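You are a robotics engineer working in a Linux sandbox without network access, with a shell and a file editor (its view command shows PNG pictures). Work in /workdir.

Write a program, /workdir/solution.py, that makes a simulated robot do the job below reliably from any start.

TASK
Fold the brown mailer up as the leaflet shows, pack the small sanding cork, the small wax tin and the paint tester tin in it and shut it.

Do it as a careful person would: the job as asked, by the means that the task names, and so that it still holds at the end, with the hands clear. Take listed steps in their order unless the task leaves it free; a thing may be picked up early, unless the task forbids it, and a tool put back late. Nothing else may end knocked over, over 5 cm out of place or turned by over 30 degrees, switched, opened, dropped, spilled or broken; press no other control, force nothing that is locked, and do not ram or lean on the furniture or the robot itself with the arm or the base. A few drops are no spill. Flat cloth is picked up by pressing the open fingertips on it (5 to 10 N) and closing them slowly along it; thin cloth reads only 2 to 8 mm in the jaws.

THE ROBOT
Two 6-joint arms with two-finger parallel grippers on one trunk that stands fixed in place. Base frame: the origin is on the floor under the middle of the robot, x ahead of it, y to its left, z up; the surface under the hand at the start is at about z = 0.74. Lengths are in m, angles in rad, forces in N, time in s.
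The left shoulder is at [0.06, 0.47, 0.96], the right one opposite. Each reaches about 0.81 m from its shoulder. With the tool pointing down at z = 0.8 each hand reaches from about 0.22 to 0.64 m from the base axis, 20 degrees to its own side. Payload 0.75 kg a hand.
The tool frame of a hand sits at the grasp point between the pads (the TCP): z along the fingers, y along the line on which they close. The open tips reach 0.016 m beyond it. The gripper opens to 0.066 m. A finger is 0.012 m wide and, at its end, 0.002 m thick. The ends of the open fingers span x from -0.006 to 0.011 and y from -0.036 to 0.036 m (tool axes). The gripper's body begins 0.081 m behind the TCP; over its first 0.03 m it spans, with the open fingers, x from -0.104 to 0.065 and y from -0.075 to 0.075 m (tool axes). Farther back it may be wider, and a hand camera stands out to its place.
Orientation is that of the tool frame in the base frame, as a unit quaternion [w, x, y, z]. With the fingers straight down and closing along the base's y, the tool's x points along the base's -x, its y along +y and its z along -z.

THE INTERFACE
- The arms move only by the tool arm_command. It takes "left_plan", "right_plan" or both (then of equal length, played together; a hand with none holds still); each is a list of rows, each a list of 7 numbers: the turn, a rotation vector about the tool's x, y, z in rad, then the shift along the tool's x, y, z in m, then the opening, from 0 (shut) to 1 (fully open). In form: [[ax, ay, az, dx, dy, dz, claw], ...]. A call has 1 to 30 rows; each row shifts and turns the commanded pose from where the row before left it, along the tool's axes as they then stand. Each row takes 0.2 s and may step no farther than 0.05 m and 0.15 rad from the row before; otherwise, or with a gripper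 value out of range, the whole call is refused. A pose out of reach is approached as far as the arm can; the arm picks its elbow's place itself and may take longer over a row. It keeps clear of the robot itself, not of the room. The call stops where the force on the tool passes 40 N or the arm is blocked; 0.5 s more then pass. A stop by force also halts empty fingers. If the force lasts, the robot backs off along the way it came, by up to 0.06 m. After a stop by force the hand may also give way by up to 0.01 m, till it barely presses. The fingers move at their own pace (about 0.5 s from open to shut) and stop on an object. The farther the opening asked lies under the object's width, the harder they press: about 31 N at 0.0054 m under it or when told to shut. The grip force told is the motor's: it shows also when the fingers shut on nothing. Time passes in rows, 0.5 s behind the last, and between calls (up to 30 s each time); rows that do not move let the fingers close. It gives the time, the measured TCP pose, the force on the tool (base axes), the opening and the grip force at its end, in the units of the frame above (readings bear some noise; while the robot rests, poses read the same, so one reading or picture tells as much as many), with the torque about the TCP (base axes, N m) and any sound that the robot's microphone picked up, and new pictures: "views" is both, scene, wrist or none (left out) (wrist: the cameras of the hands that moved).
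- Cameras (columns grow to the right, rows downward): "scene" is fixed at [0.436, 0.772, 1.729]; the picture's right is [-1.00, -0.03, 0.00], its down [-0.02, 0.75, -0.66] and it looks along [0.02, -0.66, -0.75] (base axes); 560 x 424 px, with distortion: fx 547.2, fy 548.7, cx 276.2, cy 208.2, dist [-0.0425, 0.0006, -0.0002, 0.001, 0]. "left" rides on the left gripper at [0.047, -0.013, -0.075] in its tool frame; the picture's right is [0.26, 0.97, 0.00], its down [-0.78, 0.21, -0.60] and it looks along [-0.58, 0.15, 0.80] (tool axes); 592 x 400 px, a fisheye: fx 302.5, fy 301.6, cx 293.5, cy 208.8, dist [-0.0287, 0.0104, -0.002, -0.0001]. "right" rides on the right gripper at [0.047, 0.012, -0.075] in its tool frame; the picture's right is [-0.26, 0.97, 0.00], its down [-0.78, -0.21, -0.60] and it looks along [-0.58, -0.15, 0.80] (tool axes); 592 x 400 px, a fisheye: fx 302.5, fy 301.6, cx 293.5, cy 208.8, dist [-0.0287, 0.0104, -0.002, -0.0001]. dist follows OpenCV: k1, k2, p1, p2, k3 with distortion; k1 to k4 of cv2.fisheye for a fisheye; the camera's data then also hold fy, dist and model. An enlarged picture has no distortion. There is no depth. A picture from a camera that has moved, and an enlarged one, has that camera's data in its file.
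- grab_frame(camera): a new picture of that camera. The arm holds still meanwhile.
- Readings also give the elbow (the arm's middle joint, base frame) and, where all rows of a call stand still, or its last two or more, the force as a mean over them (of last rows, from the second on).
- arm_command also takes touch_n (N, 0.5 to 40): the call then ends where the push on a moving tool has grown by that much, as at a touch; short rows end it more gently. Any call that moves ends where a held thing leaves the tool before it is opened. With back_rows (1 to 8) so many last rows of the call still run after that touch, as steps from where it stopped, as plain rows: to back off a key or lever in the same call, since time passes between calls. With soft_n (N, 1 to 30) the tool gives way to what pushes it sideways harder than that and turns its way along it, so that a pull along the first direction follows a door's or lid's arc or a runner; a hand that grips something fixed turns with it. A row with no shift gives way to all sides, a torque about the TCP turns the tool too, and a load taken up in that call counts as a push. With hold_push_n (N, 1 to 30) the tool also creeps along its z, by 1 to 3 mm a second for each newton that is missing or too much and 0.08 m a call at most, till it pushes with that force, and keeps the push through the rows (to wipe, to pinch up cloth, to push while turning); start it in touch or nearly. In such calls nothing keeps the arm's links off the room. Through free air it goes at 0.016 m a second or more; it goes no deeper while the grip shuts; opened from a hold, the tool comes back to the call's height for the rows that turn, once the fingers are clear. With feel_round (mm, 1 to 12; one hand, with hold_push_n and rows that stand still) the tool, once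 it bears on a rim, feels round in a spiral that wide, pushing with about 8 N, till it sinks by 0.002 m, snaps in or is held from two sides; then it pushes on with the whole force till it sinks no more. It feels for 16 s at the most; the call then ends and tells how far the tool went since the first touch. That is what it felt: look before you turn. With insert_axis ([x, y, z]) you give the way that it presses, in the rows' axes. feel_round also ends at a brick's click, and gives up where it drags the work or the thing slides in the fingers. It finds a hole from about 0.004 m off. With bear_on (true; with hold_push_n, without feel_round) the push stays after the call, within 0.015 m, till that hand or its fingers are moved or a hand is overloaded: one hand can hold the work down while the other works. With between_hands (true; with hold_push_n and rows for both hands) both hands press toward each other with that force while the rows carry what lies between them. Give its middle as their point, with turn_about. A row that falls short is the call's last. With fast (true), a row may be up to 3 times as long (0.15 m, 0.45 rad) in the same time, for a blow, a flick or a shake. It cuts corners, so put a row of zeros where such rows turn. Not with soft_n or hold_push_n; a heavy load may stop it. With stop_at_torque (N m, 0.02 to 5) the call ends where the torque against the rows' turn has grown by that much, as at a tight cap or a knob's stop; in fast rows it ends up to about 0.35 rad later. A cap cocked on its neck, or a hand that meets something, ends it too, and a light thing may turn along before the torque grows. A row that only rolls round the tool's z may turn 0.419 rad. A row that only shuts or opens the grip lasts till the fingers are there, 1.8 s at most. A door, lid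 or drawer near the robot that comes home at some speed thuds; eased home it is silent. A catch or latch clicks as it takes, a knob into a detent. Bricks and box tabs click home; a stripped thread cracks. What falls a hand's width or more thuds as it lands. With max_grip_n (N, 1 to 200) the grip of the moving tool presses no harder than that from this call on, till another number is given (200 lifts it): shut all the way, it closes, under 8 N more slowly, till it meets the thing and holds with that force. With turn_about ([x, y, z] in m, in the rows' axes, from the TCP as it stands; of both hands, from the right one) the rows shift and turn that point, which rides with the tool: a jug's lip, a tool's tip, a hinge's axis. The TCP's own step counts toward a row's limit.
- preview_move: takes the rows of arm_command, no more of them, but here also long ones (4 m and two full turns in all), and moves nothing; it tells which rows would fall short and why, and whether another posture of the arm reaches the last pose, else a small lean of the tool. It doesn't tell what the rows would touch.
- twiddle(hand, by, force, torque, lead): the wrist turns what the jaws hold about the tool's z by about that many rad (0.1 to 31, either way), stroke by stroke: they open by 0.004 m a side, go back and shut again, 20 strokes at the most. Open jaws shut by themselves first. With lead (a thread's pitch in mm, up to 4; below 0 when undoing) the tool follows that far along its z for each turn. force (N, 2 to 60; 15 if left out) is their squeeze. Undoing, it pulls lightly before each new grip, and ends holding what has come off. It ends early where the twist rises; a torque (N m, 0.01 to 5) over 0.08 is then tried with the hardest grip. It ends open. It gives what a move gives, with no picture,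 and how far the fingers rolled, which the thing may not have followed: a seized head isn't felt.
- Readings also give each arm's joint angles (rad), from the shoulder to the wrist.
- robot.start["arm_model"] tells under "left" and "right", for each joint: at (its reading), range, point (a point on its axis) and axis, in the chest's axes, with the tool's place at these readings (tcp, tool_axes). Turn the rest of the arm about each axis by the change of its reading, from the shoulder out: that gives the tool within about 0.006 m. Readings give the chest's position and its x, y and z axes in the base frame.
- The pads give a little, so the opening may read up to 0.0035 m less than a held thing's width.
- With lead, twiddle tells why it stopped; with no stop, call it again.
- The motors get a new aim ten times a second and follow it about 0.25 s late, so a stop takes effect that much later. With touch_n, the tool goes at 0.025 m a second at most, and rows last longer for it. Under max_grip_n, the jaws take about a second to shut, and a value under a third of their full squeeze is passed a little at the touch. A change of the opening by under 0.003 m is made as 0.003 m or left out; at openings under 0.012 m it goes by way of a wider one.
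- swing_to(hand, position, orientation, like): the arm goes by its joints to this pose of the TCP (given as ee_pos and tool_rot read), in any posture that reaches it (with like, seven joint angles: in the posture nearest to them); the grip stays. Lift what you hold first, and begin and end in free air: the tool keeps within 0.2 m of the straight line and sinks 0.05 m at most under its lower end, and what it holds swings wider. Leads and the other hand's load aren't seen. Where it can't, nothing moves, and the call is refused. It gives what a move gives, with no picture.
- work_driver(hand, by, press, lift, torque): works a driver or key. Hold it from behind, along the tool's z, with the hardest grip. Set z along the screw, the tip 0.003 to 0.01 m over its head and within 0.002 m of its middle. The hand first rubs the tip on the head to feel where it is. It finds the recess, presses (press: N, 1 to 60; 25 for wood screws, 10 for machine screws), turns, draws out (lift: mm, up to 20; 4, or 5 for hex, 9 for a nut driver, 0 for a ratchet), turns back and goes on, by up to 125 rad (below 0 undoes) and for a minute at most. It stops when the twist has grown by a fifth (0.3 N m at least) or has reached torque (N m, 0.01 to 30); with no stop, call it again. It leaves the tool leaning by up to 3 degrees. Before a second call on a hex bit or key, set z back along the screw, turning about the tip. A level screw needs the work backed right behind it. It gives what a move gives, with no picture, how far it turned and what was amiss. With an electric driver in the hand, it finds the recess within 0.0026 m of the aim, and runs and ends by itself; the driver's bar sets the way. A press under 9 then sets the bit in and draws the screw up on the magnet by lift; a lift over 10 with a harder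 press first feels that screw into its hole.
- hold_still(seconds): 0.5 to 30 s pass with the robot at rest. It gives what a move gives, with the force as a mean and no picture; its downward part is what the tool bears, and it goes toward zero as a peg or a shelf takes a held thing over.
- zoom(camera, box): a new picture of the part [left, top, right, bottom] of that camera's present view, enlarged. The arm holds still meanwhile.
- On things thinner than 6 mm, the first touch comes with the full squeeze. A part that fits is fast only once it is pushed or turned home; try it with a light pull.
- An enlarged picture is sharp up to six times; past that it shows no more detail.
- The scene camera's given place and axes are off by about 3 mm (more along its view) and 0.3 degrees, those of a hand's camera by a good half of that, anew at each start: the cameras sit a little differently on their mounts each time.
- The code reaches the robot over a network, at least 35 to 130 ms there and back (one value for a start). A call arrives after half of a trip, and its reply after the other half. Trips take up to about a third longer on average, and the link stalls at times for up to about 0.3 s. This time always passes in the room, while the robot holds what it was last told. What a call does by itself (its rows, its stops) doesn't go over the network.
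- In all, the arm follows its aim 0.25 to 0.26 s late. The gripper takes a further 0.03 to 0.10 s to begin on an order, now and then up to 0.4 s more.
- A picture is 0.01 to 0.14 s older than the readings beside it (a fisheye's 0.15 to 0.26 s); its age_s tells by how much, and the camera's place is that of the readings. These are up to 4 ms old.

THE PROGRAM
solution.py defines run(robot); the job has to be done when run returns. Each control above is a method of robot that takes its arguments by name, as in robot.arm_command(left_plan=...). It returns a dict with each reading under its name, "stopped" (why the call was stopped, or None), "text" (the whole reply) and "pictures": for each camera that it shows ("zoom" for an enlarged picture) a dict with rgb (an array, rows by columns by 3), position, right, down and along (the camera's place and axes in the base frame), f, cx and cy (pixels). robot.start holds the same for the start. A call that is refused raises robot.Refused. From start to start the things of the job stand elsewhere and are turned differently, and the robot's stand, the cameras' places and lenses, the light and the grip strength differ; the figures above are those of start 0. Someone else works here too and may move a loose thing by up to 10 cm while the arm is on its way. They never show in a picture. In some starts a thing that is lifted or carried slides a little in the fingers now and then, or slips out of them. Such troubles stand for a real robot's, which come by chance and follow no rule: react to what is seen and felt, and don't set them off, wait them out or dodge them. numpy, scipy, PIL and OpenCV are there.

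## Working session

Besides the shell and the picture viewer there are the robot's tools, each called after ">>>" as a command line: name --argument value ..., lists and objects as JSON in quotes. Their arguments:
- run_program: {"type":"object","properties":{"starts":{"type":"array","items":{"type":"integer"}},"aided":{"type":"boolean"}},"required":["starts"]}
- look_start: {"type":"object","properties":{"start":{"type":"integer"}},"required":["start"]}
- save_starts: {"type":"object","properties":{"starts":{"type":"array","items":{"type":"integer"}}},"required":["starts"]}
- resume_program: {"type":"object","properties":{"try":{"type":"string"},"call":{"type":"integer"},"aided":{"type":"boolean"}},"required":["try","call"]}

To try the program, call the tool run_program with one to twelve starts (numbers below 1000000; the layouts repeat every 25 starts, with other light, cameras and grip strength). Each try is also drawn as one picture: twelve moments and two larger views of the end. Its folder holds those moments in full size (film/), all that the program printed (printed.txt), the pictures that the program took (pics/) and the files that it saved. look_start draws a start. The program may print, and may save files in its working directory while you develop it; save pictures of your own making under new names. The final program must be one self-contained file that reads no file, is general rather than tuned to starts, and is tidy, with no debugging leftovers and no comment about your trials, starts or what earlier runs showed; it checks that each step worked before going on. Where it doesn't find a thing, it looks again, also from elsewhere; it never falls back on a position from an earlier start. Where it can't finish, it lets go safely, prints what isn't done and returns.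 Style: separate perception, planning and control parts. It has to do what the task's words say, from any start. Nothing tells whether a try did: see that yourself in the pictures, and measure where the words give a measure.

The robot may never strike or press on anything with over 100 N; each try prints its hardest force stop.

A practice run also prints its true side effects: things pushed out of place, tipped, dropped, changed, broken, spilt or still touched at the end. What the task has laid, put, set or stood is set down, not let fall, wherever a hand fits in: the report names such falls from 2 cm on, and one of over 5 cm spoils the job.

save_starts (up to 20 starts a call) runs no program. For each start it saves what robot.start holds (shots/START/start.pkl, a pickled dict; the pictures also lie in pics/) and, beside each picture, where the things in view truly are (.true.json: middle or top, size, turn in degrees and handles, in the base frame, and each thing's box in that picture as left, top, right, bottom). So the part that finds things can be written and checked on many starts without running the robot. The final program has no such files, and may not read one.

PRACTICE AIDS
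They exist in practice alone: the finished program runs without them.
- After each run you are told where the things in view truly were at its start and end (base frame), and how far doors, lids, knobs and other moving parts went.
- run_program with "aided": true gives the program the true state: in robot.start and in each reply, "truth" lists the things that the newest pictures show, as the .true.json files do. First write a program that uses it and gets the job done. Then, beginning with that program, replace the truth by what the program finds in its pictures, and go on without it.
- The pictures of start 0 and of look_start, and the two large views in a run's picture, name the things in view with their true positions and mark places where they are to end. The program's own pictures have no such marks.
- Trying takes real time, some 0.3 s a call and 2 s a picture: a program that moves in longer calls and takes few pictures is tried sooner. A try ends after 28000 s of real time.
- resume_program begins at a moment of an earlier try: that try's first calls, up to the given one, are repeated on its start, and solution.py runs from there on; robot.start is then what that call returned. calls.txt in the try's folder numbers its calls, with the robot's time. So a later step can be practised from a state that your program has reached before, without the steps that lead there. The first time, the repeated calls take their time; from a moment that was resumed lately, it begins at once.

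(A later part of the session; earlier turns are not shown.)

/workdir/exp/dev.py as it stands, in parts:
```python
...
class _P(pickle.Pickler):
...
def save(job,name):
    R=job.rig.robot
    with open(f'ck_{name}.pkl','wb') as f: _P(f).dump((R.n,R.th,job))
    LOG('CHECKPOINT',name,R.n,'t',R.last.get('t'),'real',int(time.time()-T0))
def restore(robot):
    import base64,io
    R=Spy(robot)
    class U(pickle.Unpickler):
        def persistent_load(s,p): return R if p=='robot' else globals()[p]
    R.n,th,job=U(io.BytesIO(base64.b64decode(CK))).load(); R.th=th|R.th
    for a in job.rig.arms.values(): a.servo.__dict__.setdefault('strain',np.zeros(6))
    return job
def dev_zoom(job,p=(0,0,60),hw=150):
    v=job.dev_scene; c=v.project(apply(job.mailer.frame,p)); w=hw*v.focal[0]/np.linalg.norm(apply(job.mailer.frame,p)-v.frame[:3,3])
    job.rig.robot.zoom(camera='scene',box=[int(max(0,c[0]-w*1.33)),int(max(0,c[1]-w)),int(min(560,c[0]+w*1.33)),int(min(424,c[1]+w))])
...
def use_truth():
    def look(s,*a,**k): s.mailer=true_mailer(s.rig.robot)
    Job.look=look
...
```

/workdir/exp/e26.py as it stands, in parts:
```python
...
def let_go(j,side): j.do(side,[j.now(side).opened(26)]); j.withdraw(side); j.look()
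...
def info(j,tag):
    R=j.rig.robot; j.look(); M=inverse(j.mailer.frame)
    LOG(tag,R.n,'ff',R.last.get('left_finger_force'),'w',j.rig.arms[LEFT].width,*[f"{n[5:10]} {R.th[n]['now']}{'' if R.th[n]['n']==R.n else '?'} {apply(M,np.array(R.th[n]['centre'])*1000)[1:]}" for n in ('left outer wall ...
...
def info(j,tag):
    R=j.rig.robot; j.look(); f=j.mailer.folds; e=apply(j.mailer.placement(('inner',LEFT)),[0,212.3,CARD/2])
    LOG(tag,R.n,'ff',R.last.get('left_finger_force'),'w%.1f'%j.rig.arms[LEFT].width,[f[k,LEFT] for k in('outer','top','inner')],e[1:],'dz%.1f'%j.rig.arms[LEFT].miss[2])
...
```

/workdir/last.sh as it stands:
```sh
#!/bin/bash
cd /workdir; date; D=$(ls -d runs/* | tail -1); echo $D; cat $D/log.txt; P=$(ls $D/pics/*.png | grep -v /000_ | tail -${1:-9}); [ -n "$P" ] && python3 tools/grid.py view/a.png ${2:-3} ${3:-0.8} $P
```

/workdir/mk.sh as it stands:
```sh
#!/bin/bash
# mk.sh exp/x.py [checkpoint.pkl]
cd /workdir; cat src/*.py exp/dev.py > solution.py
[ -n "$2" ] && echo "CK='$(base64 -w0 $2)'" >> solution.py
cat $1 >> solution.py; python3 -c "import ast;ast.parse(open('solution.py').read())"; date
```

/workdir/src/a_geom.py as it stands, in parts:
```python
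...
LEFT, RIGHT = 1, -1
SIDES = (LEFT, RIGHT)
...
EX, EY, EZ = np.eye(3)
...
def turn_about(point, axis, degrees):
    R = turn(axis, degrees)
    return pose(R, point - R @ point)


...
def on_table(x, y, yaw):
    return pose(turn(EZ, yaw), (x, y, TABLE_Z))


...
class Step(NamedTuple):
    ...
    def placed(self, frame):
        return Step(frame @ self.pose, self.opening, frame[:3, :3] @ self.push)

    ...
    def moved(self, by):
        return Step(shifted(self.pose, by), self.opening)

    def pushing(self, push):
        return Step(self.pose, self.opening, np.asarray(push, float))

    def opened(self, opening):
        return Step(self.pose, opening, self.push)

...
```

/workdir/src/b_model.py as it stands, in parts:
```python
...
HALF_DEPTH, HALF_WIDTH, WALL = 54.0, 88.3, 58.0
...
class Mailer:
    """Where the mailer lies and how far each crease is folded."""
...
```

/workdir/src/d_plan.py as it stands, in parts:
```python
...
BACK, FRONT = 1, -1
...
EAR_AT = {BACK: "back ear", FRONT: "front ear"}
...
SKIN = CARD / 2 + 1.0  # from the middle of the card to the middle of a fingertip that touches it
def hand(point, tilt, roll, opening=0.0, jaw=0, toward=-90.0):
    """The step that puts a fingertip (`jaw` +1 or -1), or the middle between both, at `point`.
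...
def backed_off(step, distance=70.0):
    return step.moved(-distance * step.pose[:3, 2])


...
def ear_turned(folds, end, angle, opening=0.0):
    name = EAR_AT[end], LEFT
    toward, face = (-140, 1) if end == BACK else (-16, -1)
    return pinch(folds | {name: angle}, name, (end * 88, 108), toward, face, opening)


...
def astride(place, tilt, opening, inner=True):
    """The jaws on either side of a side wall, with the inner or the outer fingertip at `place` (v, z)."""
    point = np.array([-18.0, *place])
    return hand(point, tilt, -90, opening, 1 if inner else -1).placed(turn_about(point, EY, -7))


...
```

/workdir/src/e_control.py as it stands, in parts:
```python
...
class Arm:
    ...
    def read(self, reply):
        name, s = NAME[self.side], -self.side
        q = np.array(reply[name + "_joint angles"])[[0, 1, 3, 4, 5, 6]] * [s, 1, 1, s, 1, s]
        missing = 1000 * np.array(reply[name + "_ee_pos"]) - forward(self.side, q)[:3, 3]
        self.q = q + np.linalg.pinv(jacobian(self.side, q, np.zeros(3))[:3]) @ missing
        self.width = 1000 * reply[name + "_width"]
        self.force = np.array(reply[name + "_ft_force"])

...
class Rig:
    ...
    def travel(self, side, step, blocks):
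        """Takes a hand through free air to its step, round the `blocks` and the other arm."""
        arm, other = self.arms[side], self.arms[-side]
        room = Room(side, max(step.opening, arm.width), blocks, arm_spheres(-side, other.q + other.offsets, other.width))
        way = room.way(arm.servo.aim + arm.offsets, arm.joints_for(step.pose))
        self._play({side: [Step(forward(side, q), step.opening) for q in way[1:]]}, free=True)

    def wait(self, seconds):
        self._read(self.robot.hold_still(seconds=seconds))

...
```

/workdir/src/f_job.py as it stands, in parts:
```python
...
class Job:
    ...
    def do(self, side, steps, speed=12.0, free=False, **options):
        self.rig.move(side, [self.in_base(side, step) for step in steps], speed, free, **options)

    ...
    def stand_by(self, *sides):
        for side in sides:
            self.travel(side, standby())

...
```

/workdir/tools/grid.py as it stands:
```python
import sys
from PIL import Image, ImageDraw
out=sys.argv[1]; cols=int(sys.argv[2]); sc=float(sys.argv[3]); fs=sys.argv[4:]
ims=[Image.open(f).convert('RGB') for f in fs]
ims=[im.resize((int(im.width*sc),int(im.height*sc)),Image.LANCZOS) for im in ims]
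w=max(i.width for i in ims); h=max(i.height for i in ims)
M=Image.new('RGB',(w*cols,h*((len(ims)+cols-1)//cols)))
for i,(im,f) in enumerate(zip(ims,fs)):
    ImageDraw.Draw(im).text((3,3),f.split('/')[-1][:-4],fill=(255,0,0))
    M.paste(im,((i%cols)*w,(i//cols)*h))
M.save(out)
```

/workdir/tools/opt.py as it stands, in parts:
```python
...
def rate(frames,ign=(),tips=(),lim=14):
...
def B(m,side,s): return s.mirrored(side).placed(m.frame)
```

```bash
cd /workdir && ./last.sh 1 1 1
```

```text
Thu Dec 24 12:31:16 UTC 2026
runs/044_start19
217 l [-18  73  10] miss [2.5 0.3 3.6] f [ 1.5 -2.  -4.8] w34 front=85 back=90 feL=90 beL=90 oL=90 tL=94 iL=57 wL=1 feR=71 beR=67 box 435 -34 741 yaw -94 tilt 0
218 l [-18  81  10] miss [ 3.1 -1.7  3.9] f [-2.1  2.2 -0. ] w19 oL=89 tL=81 iL=87 box 435 -36 742 yaw -94 tilt 0
17 218 ff 8.2 w19.0 [88.9, 81.2, 86.6] [69.1  3.1] dz3.9
219 l [-18  85  10] miss [ 2.8 -3.1  3.9] f [-1.5  1.8 -1.4] w19  
3 219 ff 2.4 w19.2 [88.9, 81.0, 87.0] [69.3  3.1] dz3.9
3 220 ff 3.0 w19.2 [88.9, 81.0, 87.0] [69.3  3.1] dz4.0
221 l [-18  85  10] miss [ 2.5 -3.2  4.1] f [-1.7  2.  -1.1] w19  
4 221 ff 2.7 w19.2 [88.9, 80.9, 87.0] [69.2  3.1] dz4.1
4 222 ff 2.8 w19.2 [88.9, 80.9, 87.1] [69.3  3.1] dz4.3
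223 l [-18  85  10] miss [ 2.3 -3.1  4.4] f [-1.6  2.  -1.1] w19  
5 223 ff 3.8 w19.0 [89.0, 80.8, 87.3] [69.4  3. ] dz4.4
5 224 ff 3.9 w18.9 [89.0, 80.6, 87.6] [69.5  3. ] dz4.6
225 l [-18  85  10] miss [ 1.5 -3.7  4.2] f [-1.8  2.3 -1. ] w19 iL=88 oR=1 box 433 -35 742 yaw -93 tilt 0
6 225 ff 5.6 w18.6 [89.0, 80.2, 88.2] [69.7  3. ] dz4.2
6 226 ff 5.6 w18.3 [89.0, 79.7, 88.9] [70.   3.1] dz4.3
227 l [-18  85  10] miss [ 2.5 -3.6  4.4] f [-2.1  2.4 -1.1] w18 tL=79 iL=90 
7.5 227 ff 7.2 w17.9 [89.0, 78.8, 90.4] [70.6  3. ] dz4.4
7.5 228 ff 6.5 w17.6 [89.0, 78.1, 91.5] [71.  3.] dz4.5
229 l [-18  85  10] miss [ 2.3 -3.4  4.7] f [-1.9  2.1 -1.5] w18 iL=92 
1N 230 ff 2.9 w17.8 [89.0, 78.0, 91.6] [71.  3.] dz5.0
231 l [-18  85  10] miss [-4.6 -3.4 -4.1] f [-2.8  4.  -3.9] w20  box 431 -35 741 yaw -92 tilt 0
(3, 10) 231 ff 3.1 w19.5 [89.0, 78.0, 91.6] [71.  3.] dz-4.1
232 l [-18  85  10] miss [-1.6 -2.3 -0.1] f [-0.9  1.5  0.9] w19 beR=68 box 431 -34 744 yaw -92 tilt 1
open 232 ff 2.4 w19.0 [89.0, 77.9, 91.8] [71.1  3. ] dz-0.1
233 l [-18  85  10] miss [-1.  -1.   0.6] f [ 0.5 -0.3 -1. ] w14 tL=72 iL=103 
shut 233 ff 7.2 w14.1 [89.5, 71.7, 102.6] [76.   2.9] dz0.6
234 l [-18  85  10] miss [-6.  -0.4 -8.7] f [-2.2  3.6 -8.2] w13 tL=70 iL=106 box 429 -32 741 yaw -92 tilt 0
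(6, 18) 234 ff 5.4 w13.3 [89.7, 69.7, 106.4] [77.9  2.9] dz-8.7
235 l [-18  85  10] miss [-1.9 -0.2 -1.6] f [-1.7  2.   3.7] w16 tL=72 iL=103 box 429 -32 743 yaw -92 tilt 1
open 235 ff 0.7 w16.5 [89.5, 71.7, 102.6] [76.   2.9] dz-1.6
236 l [-18  85  10] miss [-1.6  0.8 -0.6] f [-0.1 -0.1  0.6] w10 tL=70 iL=109 
shut 236 ff 4.9 w10.4 [89.8, 69.8, 108.8] [80.5  2.7] dz-0.6
237 l [-18  85  10] miss [-5.7  1.  -8.9] f [ -3.8   5.1 -11. ] w9 beR=67 box 427 -31 741 yaw -92 tilt 0
(10, 24) 237 ff 9.0 w9.0 [89.9, 70.5, 109.6] [82.   2.6] dz-8.9
238 l [-18  85  10] miss [-1.5  1.5 -2. ] f [-1.   1.   3.5] w16 iL=106 box 429 -30 743 yaw -93 tilt 1
open 238 ff 0.7 w16.2 [89.7, 70.4, 105.7] [77.9  2.8] dz-2.0
239 l [-18  85  10] miss [ 2.6  1.9 -0.7] f [-0.9  0.4  1.4] w9 iL=110 beR=65 box 433 -30 743 yaw -95 tilt 1
shut 239 ff 9.1 w9.0 [89.9, 70.2, 109.8] [81.9  2.7] dz-0.7
240 l [-18  85  10] miss [-1.8 -2.3  0.5] f [ 1.1 -0.4 -1.6] w24 iL=98 
open 240 ff 0.6 w23.9 [89.0, 69.1, 98.5] [69.3  4.5] dz0.5
241 l [-29  81 103] miss [ 0.1 -1.   0.1] f [ 0.7 -0.6 -1.5] w24 feL=88 oL=52 tL=51 iL=64 beR=63 oR=3 box 436 -27 746 yaw -96 tilt 3
243 r [29 94 33] miss [-3.   2.9 -6. ] f [ 2.4 -2.1  5.2] w26 back=81 oR=1 box 436 -28 741 yaw -96 tilt 0
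end 246 ff None w61.9 [51.2, 51.2, 63.4] [66.  67.8] dz0.5
CHECKPOINT side1 246 t None real 116
```

```bash
cd /workdir && sed -n '1,/^def run/p' exp/e26.py | head -n -1 > exp/e27.py; cat >> exp/e27.py <<'E'
def run(robot):
    use_truth(); j=restore(robot); j.look(); side=LEFT; R=j.rig.robot; arm=j.rig.arms[side]
    j.do(side,[astride((HALF_WIDTH+SKIN+1,z),t,w,False) for z,t,w in ((18,0,33),(10,0,35))])
    A=lambda w: astride((HALF_WIDTH+SKIN,10),0,max(w,10),False).opened(w)
    j.do(side,[A(w) for w in (29,23,17,12,0)]); info(j,'shut'); save(j,'shut')
    j.do(side,[A(0)],max_grip_n=1); info(j,'1N'); j.rig.wait(3); info(j,'1N')
    j.do(side,[A(0).opened(14)]); info(j,'open')
    for g in (2,3,3.5,4,4.5,5,5.5,6,7):
        j.do(side,[A(0)],max_grip_n=g); w=99
        while arm.width<w-.15: w=arm.width; j.rig.wait(1); info(j,g)
        if arm.width<9.2: break
    for w in (11,10.5,10,9.5):
        if j.mailer.folds['top',side]>76: break
        j.do(side,[A(0).opened(15)],max_grip_n=200); j.do(side,[A(0).opened(w)]); j.rig.wait(1); info(j,('w',w))
    save(j,'end')
E
./mk.sh exp/e27.py runs/038_start19/ck_astride.pkl
```

```text
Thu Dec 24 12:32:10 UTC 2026
```

>>> resume_program --try "038_start19" --call 216 --aided true

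```text
start 19: the program ran to its end; ended at 473 s after 20 calls; force stops 0; side effects: wm box right back ear is still touched; wm box left side is still touched; wm box left inner is still touched; picture: runs/045_start19/film.png
truly, at the start (base frame, m): brown mailer middle [0.297, -0.059, 0.741], turned -90.0 degrees; small sanding cork middle [0.324, 0.331, 0.749], turned 111.0 degrees; brown mailer inside top [0.301, -0.059, 0.743], turned -90.0 degrees; small wax tin middle [0.401, 0.208, 0.75], turned 74.0 degrees; paint tester tin middle [0.493, 0.274, 0.753], turned -133.0 degrees; brown mailer back wall middle [0.38, -0.059, 0.741], turned to -0.0 degrees (shut 90.0, open 0.0); brown mailer left back ear middle [0.378, 0.05, 0.741], turned to 0.0 degrees (shut 90.0, open 0.0); brown mailer left outer wall middle [0.296, 0.058, 0.741], turned to -0.0 degrees (shut 90.0, open 0.0); brown mailer left wall top middle [0.296, 0.091, 0.741], turned to 0.0 degrees (shut 90.0, open 0.0); brown mailer lid middle [0.461, -0.059, 0.741], turned to -0.0 degrees (shut 90.0, open 0.0); brown mailer left lid wing middle [0.461, 0.04, 0.741], turned to 0.0 degrees (shut 90.0, open 0.0); brown mailer front wall middle [0.214, -0.059, 0.741], turned to -0.0 degrees (shut 90.0, open 0.0); brown mailer left inner wall middle [0.296, 0.123, 0.741], turned to 0.0 degrees (shut 90.0, open 0.0); brown mailer left front ear middle [0.215, 0.049, 0.741], turned to -0.0 degrees (shut 90.0, open 0.0); brown mailer right back ear middle [0.378, -0.167, 0.741], turned to 0.0 degrees (shut 90.0, open 0.0); brown mailer right outer wall middle [0.297, -0.177, 0.741], turned to -0.0 degrees (shut 90.0, open 0.0)
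truly, at the end (base frame, m): brown mailer middle [0.435, -0.04, 0.743], turned -92.0 degrees; small sanding cork middle [0.324, 0.331, 0.749], turned 111.0 degrees; brown mailer inside top [0.439, -0.04, 0.745], turned -92.0 degrees; small wax tin middle [0.408, 0.349, 0.75], turned 74.0 degrees; paint tester tin middle [0.493, 0.274, 0.753], turned -133.0 degrees; brown mailer left front ear middle [0.404, 0.046, 0.775], turned to 89.5 degrees (shut 90.0, open 0.0); brown mailer left inner wall middle [0.437, 0.041, 0.776], turned to 108.9 degrees (shut 90.0, open 0.0); brown mailer left outer wall middle [0.438, 0.048, 0.774], turned to 89.9 degrees (shut 90.0, open 0.0); brown mailer right back ear middle [0.463, -0.135, 0.769], turned to 69.4 degrees (shut 90.0, open 0.0); brown mailer left wall top middle [0.437, 0.044, 0.804], turned to 70.5 degrees (shut 90.0, open 0.0); brown mailer left back ear middle [0.467, 0.044, 0.772], turned to 89.5 degrees (shut 90.0, open 0.0); brown mailer right outer wall middle [0.431, -0.157, 0.742], turned to 1.0 degrees (shut 90.0, open 0.0); brown mailer right front ear middle [0.397, -0.132, 0.771], turned to 70.6 degrees (shut 90.0, open 0.0); brown mailer right lid wing middle [0.483, -0.142, 0.852], turned to 0.0 degrees (shut 90.0, open 0.0); brown mailer right wall top middle [0.43, -0.19, 0.742], turned to 0.8 degrees (shut 90.0, open 0.0); brown mailer front wall middle [0.378, -0.039, 0.772], turned to 84.2 degrees (shut 90.0, open 0.0)
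truly, parts that move: brown mailer back wall turns from 90 (shut) to 0 (open) degrees: -0 at the start, -0 to -0 on the way, -0 at the end; brown mailer left back ear turns from 90 (shut) to 0 (open) degrees: 0 at the start, 0 to 89.8 on the way, 89.5 at the end; brown mailer left outer wall turns from 90 (shut) to 0 (open) degrees: -0 at the start, -0 to 90.3 on the way, 89.9 at the end; brown mailer left wall top turns from 90 (shut) to 0 (open) degrees: 0 at the start, 0 to 94.5 on the way, 70.5 at the end; brown mailer lid turns from 90 (shut) to 0 (open) degrees: -0 at the start, -0 to -0 on the way, -0 at the end; brown mailer left lid wing turns from 90 (shut) to 0 (open) degrees: 0 at the start, 0 to 0 on the way, 0 at the end; brown mailer front wall turns from 90 (shut) to 0 (open) degrees: -0 at the start, -0 to 84.9 on the way, 84.2 at the end; brown mailer left inner wall turns from 90 (shut) to 0 (open) degrees: 0 at the start, 0 to 110.6 on the way, 108.9 at the end
```

```bash
cd /workdir && ./last.sh 1 1 1
```

```text
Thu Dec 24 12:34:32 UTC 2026
runs/045_start19
217 l [-18  73  10] miss [2.2 0.2 4. ] f [ 1.6 -2.1 -5. ] w34 front=85 back=90 feL=90 beL=90 oL=90 tL=94 iL=57 wL=1 feR=71 beR=67 box 435 -34 741 yaw -94 tilt 0
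218 l [-18  85  10] miss [ 3.1 -0.6  4.3] f [-1.1  0.8 -1.5] w8 tL=70 iL=111 box 435 -36 742 yaw -94 tilt 0
shut 218 ff 17.5 w8.5 [90.0, 69.5, 110.6] [82.   2.7] dz4.3
CHECKPOINT shut 218 t 448.1 real 9
1N 219 ff 2.4 w9.4 [90.0, 69.5, 110.3] [81.7  2.7] dz2.6
1N 220 ff 2.7 w9.5 [90.0, 69.5, 110.1] [81.5  2.7] dz2.5
221 l [-18  85  10] miss [ 0.4 -1.6  1.4] f [ 0.1 -0.1 -2. ] w15 tL=71 iL=102 
open 221 ff 0.7 w14.8 [89.4, 71.4, 102.4] [75.5  3. ] dz1.4
222 l [-18  85  10] miss [-0.2  0.8  0.9] f [ 0.9 -1.  -1.1] w9 tL=70 iL=111 
2 223 ff 3.3 w9.1 [90.0, 69.4, 110.6] [81.9  2.7] dz1.3
224 l [-18  85  10] miss [ 0.5 -0.1  0.8] f [-0.7  0.6  0.3] w15 tL=71 iL=105 
  call 225 {'stopped': 'stopped in row 1 (left hand): the held thing left the tool; the commanded pose is now the measured one'}
226 l [-18  85  10] miss [ 3.6 -0.3  3.6] f [ 0.   0.1 -2. ] w9 tL=70 iL=110 oR=1 box 437 -38 744 yaw -94 tilt 1
('w', 11) 227 ff 1.0 w11.6 [89.8, 69.9, 107.3] [79.   2.8] dz4.6
228 l [-18  85  10] miss [ 3.9 -1.3  6.5] f [ 0.5 -0.1 -3.8] w15 iL=109 box 435 -37 743 yaw -93 tilt 1
229 l [-18  85  10] miss [ 4.3 -0.7  6.9] f [ 1.5 -1.5 -5.6] w11 beR=68 
('w', 10.5) 230 ff 0.8 w10.8 [89.9, 69.4, 109.2] [80.5  2.8] dz7.1
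231 l [-18  85  10] miss [ 3.6 -0.3  7.2] f [ 0.8 -0.7 -4.1] w15  
232 l [-18  85  10] miss [ 3.7 -0.2  7.3] f [ 1.  -1.  -4.4] w10  
('w', 10) 233 ff 1.5 w10.5 [89.9, 69.9, 108.5] [80.3  2.7] dz7.2
234 l [-18  85  10] miss [ 3.6 -2.6 10.3] f [ 1.4 -1.1 -6.9] w16  
235 l [-18  85  10] miss [ 3.6 -1.8  9.9] f [ 1.2 -0.9 -6.1] w10 beR=69 box 435 -40 743 yaw -92 tilt 1
('w', 9.5) 236 ff 1.9 w9.8 [89.9, 70.5, 108.9] [81.3  2.6] dz10.2
CHECKPOINT end 236 t 473.1 real 65ls: cannot access 'runs/045_start19/pics/*.png': No such file or directory
```

```bash
cd /workdir && cat > tools/t1.py <<'E'
exec(open('/workdir/tools/opt.py').read())
m=Mailer(on_table(435,-40,-2),{'front':84,'back':91,('outer',1):90,('top',1):70,('inner',1):110}|{(e,s):(90 if s>0 else 70) for e in EAR_AT.values() for s in SIDES})
p=np.array([-8,83.,64]); s=hand(p,0,0).placed(turn_about(p,EY,-15))
print(rate([(m,{LEFT:B(m,LEFT,t),RIGHT:B(m,RIGHT,ear_turned(m.folds,BACK,70))}) for t in (s,s.moved(30*EZ))],tips=('topL','innerL','outerL'))[:4])
E
python3 tools/t1.py
sed -n '1,/^def run/p' exp/e26.py | head -n -1 > exp/e28.py; cat >> exp/e28.py <<'E'
def run(robot):
    use_truth(); j=restore(robot); j.look(); side=LEFT; R=j.rig.robot; arm=j.rig.arms[side]
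    A=lambda w: astride((HALF_WIDTH+SKIN,10),0,max(w,10),False).opened(w)
    j.do(side,[A(0).opened(13)]); info(j,13); j.do(side,[A(0).opened(30)]); info(j,30); j.do(side,[backed_off(A(0).opened(30),d) for d in (30,70)],free=True); info(j,'out')
    p=np.array([-8,83.,64]); s=hand(p,0,0).placed(turn_about(p,EY,-15))
    j.travel(side,s.moved(25*EZ)); j.look(); j.do(side,[s.moved(10*EZ)],free=True); j.do(side,[s],5); info(j,'on'); save(j,'ontop')
    for f in (4,8,12,16,20,24,28):
        j.do(side,[s.pushing(-f*EZ)]*2); info(j,f)
        if j.mailer.folds['top',side]>85: break
    j.do(side,[s,s.moved(30*EZ)]); info(j,'off'); j.stand_by(side); let_go(j,-side); j.stand_by(-side); dev_zoom(j); info(j,'end'); save(j,'side1')
E
./mk.sh exp/e28.py runs/045_start19/ck_end.pkl
```

```text
[(-6.4, 'Rtip+/back_earR@0'), (-6.4, 'Rtip-/back_earR@0'), (-4.8, 'Rfing+/back_earR@0'), (-4.0, 'Rfing-/back_earR@0')]
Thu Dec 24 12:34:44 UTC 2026
```

>>> resume_program --try "045_start19" --call 236 --aided true

```text
start 19: the program ran to its end; ended at 502 s after 19 calls; force stops 0; side effects: none; picture: runs/046_start19/film.png
truly, at the start (base frame, m): brown mailer middle [0.297, -0.059, 0.741], turned -90.0 degrees; small sanding cork middle [0.324, 0.331, 0.749], turned 111.0 degrees; brown mailer inside top [0.301, -0.059, 0.743], turned -90.0 degrees; small wax tin middle [0.401, 0.208, 0.75], turned 74.0 degrees; paint tester tin middle [0.493, 0.274, 0.753], turned -133.0 degrees; brown mailer back wall middle [0.38, -0.059, 0.741], turned to -0.0 degrees (shut 90.0, open 0.0); brown mailer left back ear middle [0.378, 0.05, 0.741], turned to 0.0 degrees (shut 90.0, open 0.0); brown mailer left outer wall middle [0.296, 0.058, 0.741], turned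 to -0.0 degrees (shut 90.0, open 0.0); brown mailer left wall top middle [0.296, 0.091, 0.741], turned to 0.0 degrees (shut 90.0, open 0.0); brown mailer lid middle [0.461, -0.059, 0.741], turned to -0.0 degrees (shut 90.0, open 0.0); brown mailer left lid wing middle [0.461, 0.04, 0.741], turned to 0.0 degrees (shut 90.0, open 0.0); brown mailer front wall middle [0.214, -0.059, 0.741], turned to -0.0 degrees (shut 90.0, open 0.0); brown mailer left inner wall middle [0.296, 0.123, 0.741], turned to 0.0 degrees (shut 90.0, open 0.0); brown mailer left front ear middle [0.215, 0.049, 0.741], turned to -0.0 degrees (shut 90.0, open 0.0); brown mailer right back ear middle [0.378, -0.167, 0.741], turned to 0.0 degrees (shut 90.0, open 0.0); brown mailer right outer wall middle [0.297, -0.177, 0.741], turned to -0.0 degrees (shut 90.0, open 0.0)
truly, at the end (base frame, m): brown mailer middle [0.427, -0.038, 0.741], turned -89.0 degrees; small sanding cork middle [0.324, 0.331, 0.749], turned 111.0 degrees; brown mailer inside top [0.431, -0.038, 0.743], turned -89.0 degrees; small wax tin middle [0.408, 0.349, 0.75], turned 74.0 degrees; paint tester tin middle [0.493, 0.274, 0.753], turned -133.0 degrees; brown mailer left wall top middle [0.425, 0.087, 0.789], turned to 48.2 degrees (shut 90.0, open 0.0); brown mailer right inner wall middle [0.43, -0.22, 0.743], turned to 0.7 degrees (shut 90.0, open 0.0); brown mailer left inner wall middle [0.426, 0.06, 0.801], turned to 65.1 degrees (shut 90.0, open 0.0); brown mailer left lid wing middle [0.496, 0.061, 0.851], turned to 1.3 degrees (shut 90.0, open 0.0); brown mailer right lid wing middle [0.5, -0.135, 0.851], turned to 0.0 degrees (shut 90.0, open 0.0); brown mailer right wall top middle [0.43, -0.188, 0.742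], turned to 0.8 degrees (shut 90.0, open 0.0); brown mailer left outer wall middle [0.426, 0.069, 0.764], turned to 49.7 degrees (shut 90.0, open 0.0); brown mailer left front ear middle [0.392, 0.049, 0.771], turned to 82.9 degrees (shut 90.0, open 0.0); brown mailer right front ear middle [0.394, -0.131, 0.771], turned to 70.6 degrees (shut 90.0, open 0.0); brown mailer right outer wall middle [0.429, -0.155, 0.742], turned to 0.7 degrees (shut 90.0, open 0.0); brown mailer right back ear middle [0.465, -0.13, 0.772], turned to 69.8 degrees (shut 90.0, open 0.0)
truly, parts that move: brown mailer back wall turns from 90 (shut) to 0 (open) degrees: -0 at the start, -0 to 91.2 on the way, 81.4 at the end; brown mailer left back ear turns from 90 (shut) to 0 (open) degrees: 0 at the start, 0 to 89.8 on the way, 88.9 at the end; brown mailer left outer wall turns from 90 (shut) to 0 (open) degrees: -0 at the start, -0 to 90.3 on the way, 49.7 at the end; brown mailer left wall top turns from 90 (shut) to 0 (open) degrees: 0 at the start, 0 to 94.5 on the way, 48.2 at the end; brown mailer lid turns from 90 (shut) to 0 (open) degrees: -0 at the start, -0.2 to -0 on the way, -0.2 at the end; brown mailer left lid wing turns from 90 (shut) to 0 (open) degrees: 0 at the start, 0 to 1.3 on the way, 1.3 at the end; brown mailer front wall turns from 90 (shut) to 0 (open) degrees: -0 at the start, -0 to 84.9 on the way, 84.1 at the end; brown mailer left inner wall turns from 90 (shut) to 0 (open) degrees: 0 at the start, 0 to 110.6 on the way, 65.1 at the end
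```

```bash
cd /workdir && ./last.sh 1 1 1
```

```text
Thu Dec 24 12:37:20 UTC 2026
runs/046_start19
237 l [-18  85  10] miss [ 5.8 -0.6 10.5] f [ 0.8 -1.1 -6.3] w13 front=84 back=90 feL=90 beL=90 oL=90 tL=70 iL=109 wL=1 feR=71 beR=70 oR=1 box 434 -39 743 yaw -92 tilt 1
13 237 ff 0.8 w13.2 [89.9, 69.5, 109.1] [80.5  2.8] dz10.5
238 l [-18  85  10] miss [ 4.1 -2.  10.3] f [-0.   0.2 -4.9] w30  
30 238 ff 0.2 w30.1 [89.9, 69.5, 109.1] [80.5  2.8] dz10.3
239 l [-27  85  79] miss [ 3.2 -2.3 10.5] f [ 0.6 -0.4 -6.6] w30  
out 239 ff 0.1 w30.1 [89.9, 69.5, 109.0] [80.4  2.8] dz10.5
241 l [-8 83 74] miss [1.3 1.6 0.3] f [ 0.2 -0.7 -0.8] w0 feL=87 oL=52 tL=51 iL=63 
242 l [-8 83 64] miss [0.9 0.1 0.6] f [ 0.1 -0.3 -1.3] w0 iL=66 
on 242 ff 15.6 w0.0 [51.5, 51.8, 66.0] [64.8 64.4] dz0.6
CHECKPOINT ontop 242 t 483.6 real 74
243 l [-8 83 64] miss [-1.  -0.6 -3.6] f [-3.4  4.   2.3] w0 feL=90 box 431 -39 742 yaw -91 tilt 0
4 243 ff 16.0 w0.0 [52.7, 52.3, 66.6] [63.3 62.8] dz-3.6
244 l [-8 83 64] miss [-1.   1.5 -3.2] f [-2.3  2.6 -1.4] w0 feL=86 
8 244 ff 16.4 w0.0 [50.7, 52.2, 66.9] [65.4 63.4] dz-3.2
245 l [-8 83 64] miss [-0.3  4.3 -3. ] f [ 0.  -0.4 -6.6] w0 feL=82 oL=49 iL=67 box 429 -39 741 yaw -90 tilt 0
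12 245 ff 16.4 w0.0 [48.9, 52.1, 67.3] [67.3 63.8] dz-3.0
246 l [-8 83 64] miss [ 0.2  4.4 -3.3] f [-1.9  1.7 -7. ] w0  
16 246 ff 16.3 w0.0 [48.9, 52.1, 67.4] [67.3 63.7] dz-3.3
247 l [-8 83 64] miss [-0.2  4.4 -3.9] f [ -1.3   1.4 -10.2] w0 tL=48 iL=72 
20 247 ff 16.2 w0.0 [49.4, 48.0, 72.0] [67.1 63.1] dz-3.9
248 l [-8 83 64] miss [-0.4  3.6 -4. ] f [ -1.    1.6 -13.2] w0  
24 248 ff 15.8 w0.0 [49.2, 47.9, 72.2] [67.4 63.1] dz-4.0
249 l [-8 83 64] miss [-0.9  4.5 -4.1] f [ -1.    1.8 -15.4] w0  
28 249 ff 16.0 w0.0 [49.0, 47.9, 72.4] [67.5 62.9] dz-4.1
250 l [-8 83 94] miss [-1.3 -1.6  0.6] f [-0.   0.7  0.6] w0 iL=65 beR=71 box 427 -38 742 yaw -89 tilt 0
off 250 ff 15.9 w0.0 [49.7, 48.2, 65.2] [68.4 69.6] dz0.6
252 r [29 91 35] miss [ 1.9 -1.5  2.8] f [ 5.8 -4.3 -2.3] w26 back=81 beR=70 
253 r [ -9 104 117] miss [ 1.9 -1.1  7.4] f [-1.   0.5 -3.4] w26  
end 255 ff None w62.0 [49.7, 48.2, 65.1] [68.4 69.7] dz-2.0
CHECKPOINT side1 255 t None real 102
```

```bash
cd /workdir && ls runs/046_start19/film; sed -n '237,243p' runs/046_start19/calls.txt; python3 tools/grid.py view/a.png 3 0.8 $(ls runs/046_start19/film/*.png | head -3)
```

```text
00_444s.png
01_444s.png
02_468s.png
03_468s.png
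04_468s.png
05_468s.png
06_496s.png
07_496s.png
08_496s.png
09_496s.png
10_502s.png
11_502s.png
237 474.4 s arm_command
238 475.7 s arm_command
239 477.6 s arm_command
240 481.5 s arm_command
241 482.5 s arm_command
242 483.6 s arm_command
243 484.6 s arm_command
```

View /workdir/view/a.png

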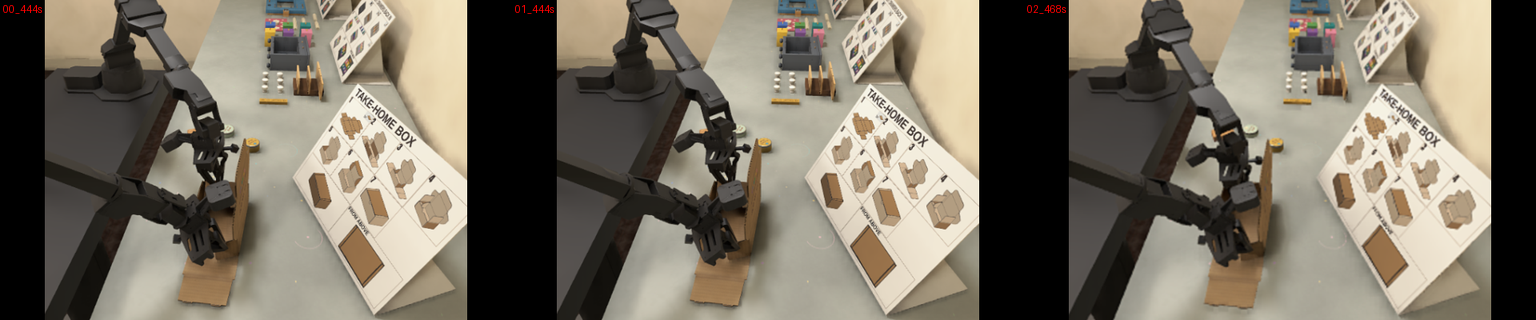

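```bash
cd /workdir && sed -n '1,/^def run/p' exp/e26.py | head -n -1 > exp/e29.py; cat >> exp/e29.py <<'E'
def run(robot):
    use_truth(); j=restore(robot); j.look(); side=LEFT; R=j.rig.robot; arm=j.rig.arms[side]
    j.do(side,[astride((HALF_WIDTH+SKIN+1,z),t,w,False) for z,t,w in ((18,0,33),(11,0,35))])
    A=lambda w,z=11: astride((HALF_WIDTH+SKIN,z),0,max(w,10),False).opened(w)
    j.do(side,[A(w) for w in (29,23,17,12,0)]); info(j,'shut')
    j.do(side,[A(0)],max_grip_n=3); info(j,'3N'); j.do(side,[A(0,6).pushing(-2*EZ)],2); info(j,'slid')
    j.do(side,[A(0,8).opened(12)]); info(j,'eased'); j.do(side,[A(0,8).opened(22)],max_grip_n=200); info(j,'open'); save(j,'hooked')
    s=astride((82,64),0,0); j.do(side,[A(0,72).opened(22),s.moved(10*EZ),s.moved(9*EZ)],25); j.do(side,[s],5); info(j,'on')
    for f in (4,8,12,16,20,24,28):
        if j.mailer.folds['top',side]>85 or j.mailer.folds['outer',side]<85: break
        j.do(side,[s.pushing(-f*EZ)]*2); info(j,f)
    j.do(side,[s,s.moved(30*EZ)]); info(j,'off'); j.stand_by(side); let_go(j,-side); j.stand_by(-side); dev_zoom(j); info(j,'end'); save(j,'side1')
E
./mk.sh exp/e29.py runs/038_start19/ck_astride.pkl
```

```text
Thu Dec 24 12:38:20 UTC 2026
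```

>>> resume_program --try "038_start19" --call 216 --aided true

```text
start 19: the program ran to its end; ended at 475 s after 21 calls; force stops 0; side effects: none; picture: runs/047_start19/film.png
truly, at the start (base frame, m): brown mailer middle [0.297, -0.059, 0.741], turned -90.0 degrees; small sanding cork middle [0.324, 0.331, 0.749], turned 111.0 degrees; brown mailer inside top [0.301, -0.059, 0.743], turned -90.0 degrees; small wax tin middle [0.401, 0.208, 0.75], turned 74.0 degrees; paint tester tin middle [0.493, 0.274, 0.753], turned -133.0 degrees; brown mailer back wall middle [0.38, -0.059, 0.741], turned to -0.0 degrees (shut 90.0, open 0.0); brown mailer left back ear middle [0.378, 0.05, 0.741], turned to 0.0 degrees (shut 90.0, open 0.0); brown mailer left outer wall middle [0.296, 0.058, 0.741], turned to -0.0 degrees (shut 90.0, open 0.0); brown mailer left wall top middle [0.296, 0.091, 0.741], turned to 0.0 degrees (shut 90.0, open 0.0); brown mailer lid middle [0.461, -0.059, 0.741], turned to -0.0 degrees (shut 90.0, open 0.0); brown mailer left lid wing middle [0.461, 0.04, 0.741], turned to 0.0 degrees (shut 90.0, open 0.0); brown mailer front wall middle [0.214, -0.059, 0.741], turned to -0.0 degrees (shut 90.0, open 0.0); brown mailer left inner wall middle [0.296, 0.123, 0.741], turned to 0.0 degrees (shut 90.0, open 0.0); brown mailer left front ear middle [0.215, 0.049, 0.741], turned to -0.0 degrees (shut 90.0, open 0.0); brown mailer right back ear middle [0.378, -0.167, 0.741], turned to 0.0 degrees (shut 90.0, open 0.0); brown mailer right outer wall middle [0.297, -0.177, 0.741], turned to -0.0 degrees (shut 90.0, open 0.0)
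truly, at the end (base frame, m): brown mailer middle [0.418, -0.027, 0.741], turned -89.0 degrees; small sanding cork middle [0.324, 0.331, 0.749], turned 111.0 degrees; brown mailer inside top [0.422, -0.026, 0.743], turned -89.0 degrees; small wax tin middle [0.408, 0.349, 0.75], turned 74.0 degrees; paint tester tin middle [0.493, 0.274, 0.753], turned -133.0 degrees; brown mailer right inner wall middle [0.42, -0.208, 0.743], turned to 0.7 degrees (shut 90.0, open 0.0); brown mailer left wall top middle [0.417, 0.098, 0.79], turned to 47.9 degrees (shut 90.0, open 0.0); brown mailer right lid wing middle [0.49, -0.124, 0.851], turned to 0.0 degrees (shut 90.0, open 0.0); brown mailer right wall top middle [0.419, -0.176, 0.742], turned to 0.8 degrees (shut 90.0, open 0.0); brown mailer left inner wall middle [0.417, 0.069, 0.8], turned to 66.6 degrees (shut 90.0, open 0.0); brown mailer left lid wing middle [0.488, 0.072, 0.851], turned to 0.4 degrees (shut 90.0, open 0.0); brown mailer left outer wall middle [0.417, 0.08, 0.764], turned to 51.2 degrees (shut 90.0, open 0.0); brown mailer right front ear middle [0.384, -0.12, 0.771], turned to 70.6 degrees (shut 90.0, open 0.0); brown mailer right outer wall middle [0.419, -0.144, 0.742], turned to 0.5 degrees (shut 90.0, open 0.0); brown mailer left front ear middle [0.384, 0.06, 0.771], turned to 86.5 degrees (shut 90.0, open 0.0); brown mailer right back ear middle [0.456, -0.122, 0.772], turned to 63.0 degrees (shut 90.0, open 0.0)
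truly, parts that move: brown mailer back wall turns from 90 (shut) to 0 (open) degrees: -0 at the start, -0 to 91.7 on the way, 81.4 at the end; brown mailer left back ear turns from 90 (shut) to 0 (open) degrees: 0 at the start, 0 to 89.8 on the way, 88.9 at the end; brown mailer left outer wall turns from 90 (shut) to 0 (open) degrees: -0 at the start, -0 to 90.3 on the way, 51.2 at the end; brown mailer left wall top turns from 90 (shut) to 0 (open) degrees: 0 at the start, 0 to 94.5 on the way, 47.9 at the end; brown mailer lid turns from 90 (shut) to 0 (open) degrees: -0 at the start, -0.3 to -0 on the way, -0.3 at the end; brown mailer left lid wing turns from 90 (shut) to 0 (open) degrees: 0 at the start, 0 to 1.3 on the way, 0.4 at the end; brown mailer front wall turns from 90 (shut) to 0 (open) degrees: -0 at the start, -0 to 84.9 on the way, 84.1 at the end; brown mailer left inner wall turns from 90 (shut) to 0 (open) degrees: 0 at the start, 0 to 113.1 on the way, 66.6 at the end
```

```bash
cd /workdir && ./last.sh 1 1 1
```

```text
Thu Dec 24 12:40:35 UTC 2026
runs/047_start19
217 l [-18  73  11] miss [2.2 0.2 3.9] f [ 1.5 -2.1 -4.8] w34 front=85 back=90 feL=90 beL=90 oL=90 tL=94 iL=57 wL=1 feR=71 beR=67 box 435 -34 741 yaw -94 tilt 0
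218 l [-18  85  11] miss [ 2.6 -0.7  4.3] f [-1.   0.9 -1.2] w8 tL=70 iL=110 box 435 -36 742 yaw -94 tilt 0
shut 218 ff 18.3 w8.5 [90.0, 69.5, 110.5] [81.9  2.7] dz4.3
219 l [-18  85  11] miss [2.  1.  3.5] f [-0.9  0.4 -0.4] w9  
3N 219 ff 3.9 w9.1 [90.0, 69.6, 110.5] [82.   2.7] dz3.5
slid 220 ff 3.0 w9.2 [90.0, 69.5, 110.6] [82.   2.7] dz1.8
221 l [-18  85   8] miss [-1.3 -0.1 -0.9] f [ 0.3 -0.4 -0.1] w13 tL=71 iL=105 oR=1 box 433 -35 743 yaw -93 tilt 1
eased 221 ff 2.3 w13.4 [89.6, 70.9, 104.6] [77.2  2.8] dz-0.9
open 222 ff 0.1 w21.6 [89.6, 70.3, 105.1] [77.2  2.9] dz-1.1
CHECKPOINT hooked 222 t 452.6 real 25
223 l [-18  83  73] miss [-3.1  1.6 -8.7] f [-3.   3.2  9.5] w8 tL=66 iL=111 oR=4 box 431 -32 748 yaw -92 tilt 4
on 224 ff 21.2 w8.5 [90.0, 66.5, 112.2] [80.7  3.1] dz-2.0
225 l [-18  83  64] miss [-1.2  0.3 -4.4] f [-1.5  1.6  0.3] w8 oR=3 box 431 -32 746 yaw -93 tilt 3
4 225 ff 20.4 w8.5 [90.0, 67.1, 112.3] [81.4  3. ] dz-4.4
226 l [-18  83  64] miss [-1.8  1.  -5.7] f [-2.6  3.  -0.5] w8 tL=67 
8 226 ff 21.2 w8.4 [90.0, 67.3, 112.3] [81.6  3. ] dz-5.7
227 l [-18  83  64] miss [ -5.3   1.8 -10.6] f [-3.   3.8  0.1] w8 oR=2 box 426 -31 743 yaw -91 tilt 1
12 227 ff 20.4 w8.3 [90.1, 67.9, 112.0] [81.9  2.9] dz-10.6
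228 l [-18  83  64] miss [ -5.8   3.1 -13.1] f [-2.6  3.5 -2.3] w8 beR=68 box 422 -30 741 yaw -90 tilt 0
16 228 ff 21.2 w8.4 [90.0, 68.1, 111.9] [82.   2.9] dz-13.1
229 l [-18  83  64] miss [ -4.4   3.  -13. ] f [-4.   5.4 -4.3] w8  box 420 -29 741 yaw -89 tilt 0
20 229 ff 21.1 w8.4 [90.0, 67.9, 112.0] [81.9  2.9] dz-13.0
230 l [-18  83  64] miss [ -3.7   2.7 -13.2] f [-3.7  4.9 -9.6] w8  box 418 -29 741 yaw -88 tilt 0
24 230 ff 20.9 w8.3 [90.0, 68.0, 111.9] [81.9  2.9] dz-13.2
231 l [-18  83  64] miss [ -3.2   3.8 -13. ] f [ -4.4   6.3 -10.8] w8 beR=70 box 416 -28 741 yaw -88 tilt 0
28 231 ff 20.8 w8.3 [90.0, 67.9, 112.0] [81.9  2.9] dz-13.0
232 l [-18  83  94] miss [-4.3 -3.  -8.5] f [-2.6  4.3  7.1] w9 tL=57 iL=113 oR=10 box 412 -22 759 yaw -87 tilt 11
off 232 ff 21.1 w9.4 [89.6, 57.0, 113.1] [72.5  5. ] dz-8.5
234 r [31 97 33] miss [-3.   2.3 -5.6] f [-2.7  2.1  4.1] w26 back=81 tL=48 beR=63 oR=0 box 418 -27 741 yaw -89 tilt 0
end 237 ff None w61.9 [51.2, 47.9, 66.6] [66.4 67.9] dz0.2
CHECKPOINT side1 237 t None real 79
```

```bash
cd /workdir
sed -n '1,/^def run/p' exp/e26.py | head -n -1 > exp/e29.py; cat >> exp/e29.py <<'E'
def run(robot):
    use_truth(); j=restore(robot); j.look(); side=LEFT; R=j.rig.robot; arm=j.rig.arms[side]
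    A=lambda w,z=10: astride((HALF_WIDTH+SKIN,z),0,max(w,10),False).opened(w)
    j.do(side,[A(0).opened(13)]); j.do(side,[A(0).opened(28)]*2+[A(0,66).opened(28)]*2,30,free=True); info(j,'out')
    s=astride((81.5,64),0,0); j.do(side,[s.moved(10*EZ),s.moved(9*EZ),s],5); info(j,'on'); save(j,'on')
    for f in (4,8,12,16,20,24,28):
        if j.mailer.folds['top',side]>85 or j.mailer.folds['outer',side]<85: break
        j.do(side,[s.pushing(-f*EZ)]*2); info(j,f)
    j.do(side,[s,s.moved(30*EZ)]); info(j,'off'); j.stand_by(side); let_go(j,-side); j.stand_by(-side); dev_zoom(j); info(j,'end'); save(j,'side1')
E
./mk.sh exp/e29.py runs/045_start19/ck_end.pkl
```

```text
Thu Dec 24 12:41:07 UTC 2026
```

>>> resume_program --try "045_start19" --call 236 --aided true

```text
start 19: the program ran to its end; ended at 497 s after 16 calls; force stops 0; side effects: none; picture: runs/048_start19/film.png
truly, at the start (base frame, m): brown mailer middle [0.297, -0.059, 0.741], turned -90.0 degrees; small sanding cork middle [0.324, 0.331, 0.749], turned 111.0 degrees; brown mailer inside top [0.301, -0.059, 0.743], turned -90.0 degrees; small wax tin middle [0.401, 0.208, 0.75], turned 74.0 degrees; paint tester tin middle [0.493, 0.274, 0.753], turned -133.0 degrees; brown mailer back wall middle [0.38, -0.059, 0.741], turned to -0.0 degrees (shut 90.0, open 0.0); brown mailer left back ear middle [0.378, 0.05, 0.741], turned to 0.0 degrees (shut 90.0, open 0.0); brown mailer left outer wall middle [0.296, 0.058, 0.741], turned to -0.0 degrees (shut 90.0, open 0.0); brown mailer left wall top middle [0.296, 0.091, 0.741], turned to 0.0 degrees (shut 90.0, open 0.0); brown mailer lid middle [0.461, -0.059, 0.741], turned to -0.0 degrees (shut 90.0, open 0.0);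 brown mailer left lid wing middle [0.461, 0.04, 0.741], turned to 0.0 degrees (shut 90.0, open 0.0); brown mailer front wall middle [0.214, -0.059, 0.741], turned to -0.0 degrees (shut 90.0, open 0.0); brown mailer left inner wall middle [0.296, 0.123, 0.741], turned to 0.0 degrees (shut 90.0, open 0.0); brown mailer left front ear middle [0.215, 0.049, 0.741], turned to -0.0 degrees (shut 90.0, open 0.0); brown mailer right back ear middle [0.378, -0.167, 0.741], turned to 0.0 degrees (shut 90.0, open 0.0); brown mailer right outer wall middle [0.297, -0.177, 0.741], turned to -0.0 degrees (shut 90.0, open 0.0)
truly, at the end (base frame, m): brown mailer middle [0.431, -0.038, 0.741], turned -91.0 degrees; small sanding cork middle [0.324, 0.331, 0.749], turned 111.0 degrees; brown mailer inside top [0.435, -0.038, 0.743], turned -91.0 degrees; small wax tin middle [0.408, 0.349, 0.75], turned 74.0 degrees; paint tester tin middle [0.493, 0.274, 0.753], turned -133.0 degrees; brown mailer right inner wall middle [0.428, -0.22, 0.744], turned to 0.7 degrees (shut 90.0, open 0.0); brown mailer left lid wing middle [0.485, 0.059, 0.853], turned to 1.3 degrees (shut 90.0, open 0.0); brown mailer right lid wing middle [0.482, -0.137, 0.853], turned to 0.0 degrees (shut 90.0, open 0.0); brown mailer right wall top middle [0.429, -0.188, 0.742], turned to 0.8 degrees (shut 90.0, open 0.0); brown mailer left wall top middle [0.433, 0.047, 0.801], turned to 69.7 degrees (shut 90.0, open 0.0); brown mailer right front ear middle [0.395, -0.13, 0.771], turned to 70.6 degrees (shut 90.0, open 0.0); brown mailer left front ear middle [0.4, 0.047, 0.771], turned to 89.5 degrees (shut 90.0, open 0.0); brown mailer left outer wall middle [0.433, 0.05, 0.771], turned to 89.8 degrees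 (shut 90.0, open 0.0); brown mailer right outer wall middle [0.429, -0.156, 0.742], turned to 0.8 degrees (shut 90.0, open 0.0); brown mailer left inner wall middle [0.433, 0.043, 0.773], turned to 108.2 degrees (shut 90.0, open 0.0); brown mailer right back ear middle [0.461, -0.132, 0.769], turned to 69.5 degrees (shut 90.0, open 0.0)
truly, parts that move: brown mailer back wall turns from 90 (shut) to 0 (open) degrees: -0 at the start, -0 to 91.1 on the way, 91.1 at the end; brown mailer left back ear turns from 90 (shut) to 0 (open) degrees: 0 at the start, 0 to 89.5 on the way, 89.5 at the end; brown mailer left outer wall turns from 90 (shut) to 0 (open) degrees: -0 at the start, -0 to 89.9 on the way, 89.8 at the end; brown mailer left wall top turns from 90 (shut) to 0 (open) degrees: 0 at the start, 0 to 70.5 on the way, 69.7 at the end; brown mailer lid turns from 90 (shut) to 0 (open) degrees: -0 at the start, -0.3 to -0 on the way, -0.2 at the end; brown mailer left lid wing turns from 90 (shut) to 0 (open) degrees: 0 at the start, 0 to 1.3 on the way, 1.3 at the end; brown mailer front wall turns from 90 (shut) to 0 (open) degrees: -0 at the start, -0 to 84.2 on the way, 84.2 at the end; brown mailer left inner wall turns from 90 (shut) to 0 (open) degrees: 0 at the start, 0 to 109.1 on the way, 108.2 at the end
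```

```bash
cd /workdir && ./last.sh 1 1 1
```

```text
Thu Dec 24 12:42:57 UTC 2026
runs/048_start19
237 l [-18  85  10] miss [ 5.8 -0.6 10.5] f [ 0.8 -1.1 -6.3] w13 front=84 back=90 feL=90 beL=90 oL=90 tL=70 iL=109 wL=1 feR=71 beR=70 oR=1 box 434 -39 743 yaw -92 tilt 1
238 l [-18  85  66] miss [ 4.3 -2.2 11. ] f [ 1.4 -1.3 -7.9] w28  
out 238 ff 0.2 w28.1 [89.9, 69.5, 109.1] [80.5  2.8] dz11.0
on 239 ff 16.1 w0.0 [89.9, 69.5, 109.0] [80.4  2.8] dz0.6
CHECKPOINT on 239 t 477.9 real 11
240 l [-18  82  64] miss [-2.2  1.  -2.1] f [-1.7  2.1  0.9] w0  box 433 -39 741 yaw -91 tilt 0
4 240 ff 15.9 w0.0 [89.8, 69.6, 108.8] [80.3  2.8] dz-2.1
8 241 ff 16.1 w0.0 [89.8, 69.8, 108.6] [80.3  2.7] dz-2.2
12 242 ff 16.6 w0.0 [89.8, 69.8, 108.6] [80.3  2.7] dz-2.0
16 243 ff 16.0 w0.0 [89.8, 70.0, 108.4] [80.3  2.7] dz-2.2
20 244 ff 16.1 w0.0 [89.8, 70.2, 108.2] [80.3  2.7] dz-2.4
245 l [-18  82  64] miss [-2.2  1.4 -2.4] f [ -1.7   2.5 -17.9] w0 iL=108 
24 245 ff 15.6 w0.0 [89.7, 70.3, 108.0] [80.2  2.7] dz-2.4
28 246 ff 16.5 w0.0 [89.7, 70.3, 107.9] [80.   2.7] dz-2.4
off 247 ff 16.0 w0.0 [89.8, 69.7, 108.5] [80.1  2.8] dz0.5
249 r [29 92 34] miss [ 0.7 -1.   0.7] f [ 0.5 -0.4  0.2] w26 back=91 box 431 -38 741 yaw -91 tilt 0
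250 r [ -9 107 114] miss [ 2.9 -1.4  7.5] f [ 1.4 -1.5 -6. ] w26  
end 252 ff None w62.4 [89.8, 69.7, 108.2] [79.8  2.8] dz-0.0
CHECKPOINT side1 252 t None real 48
```

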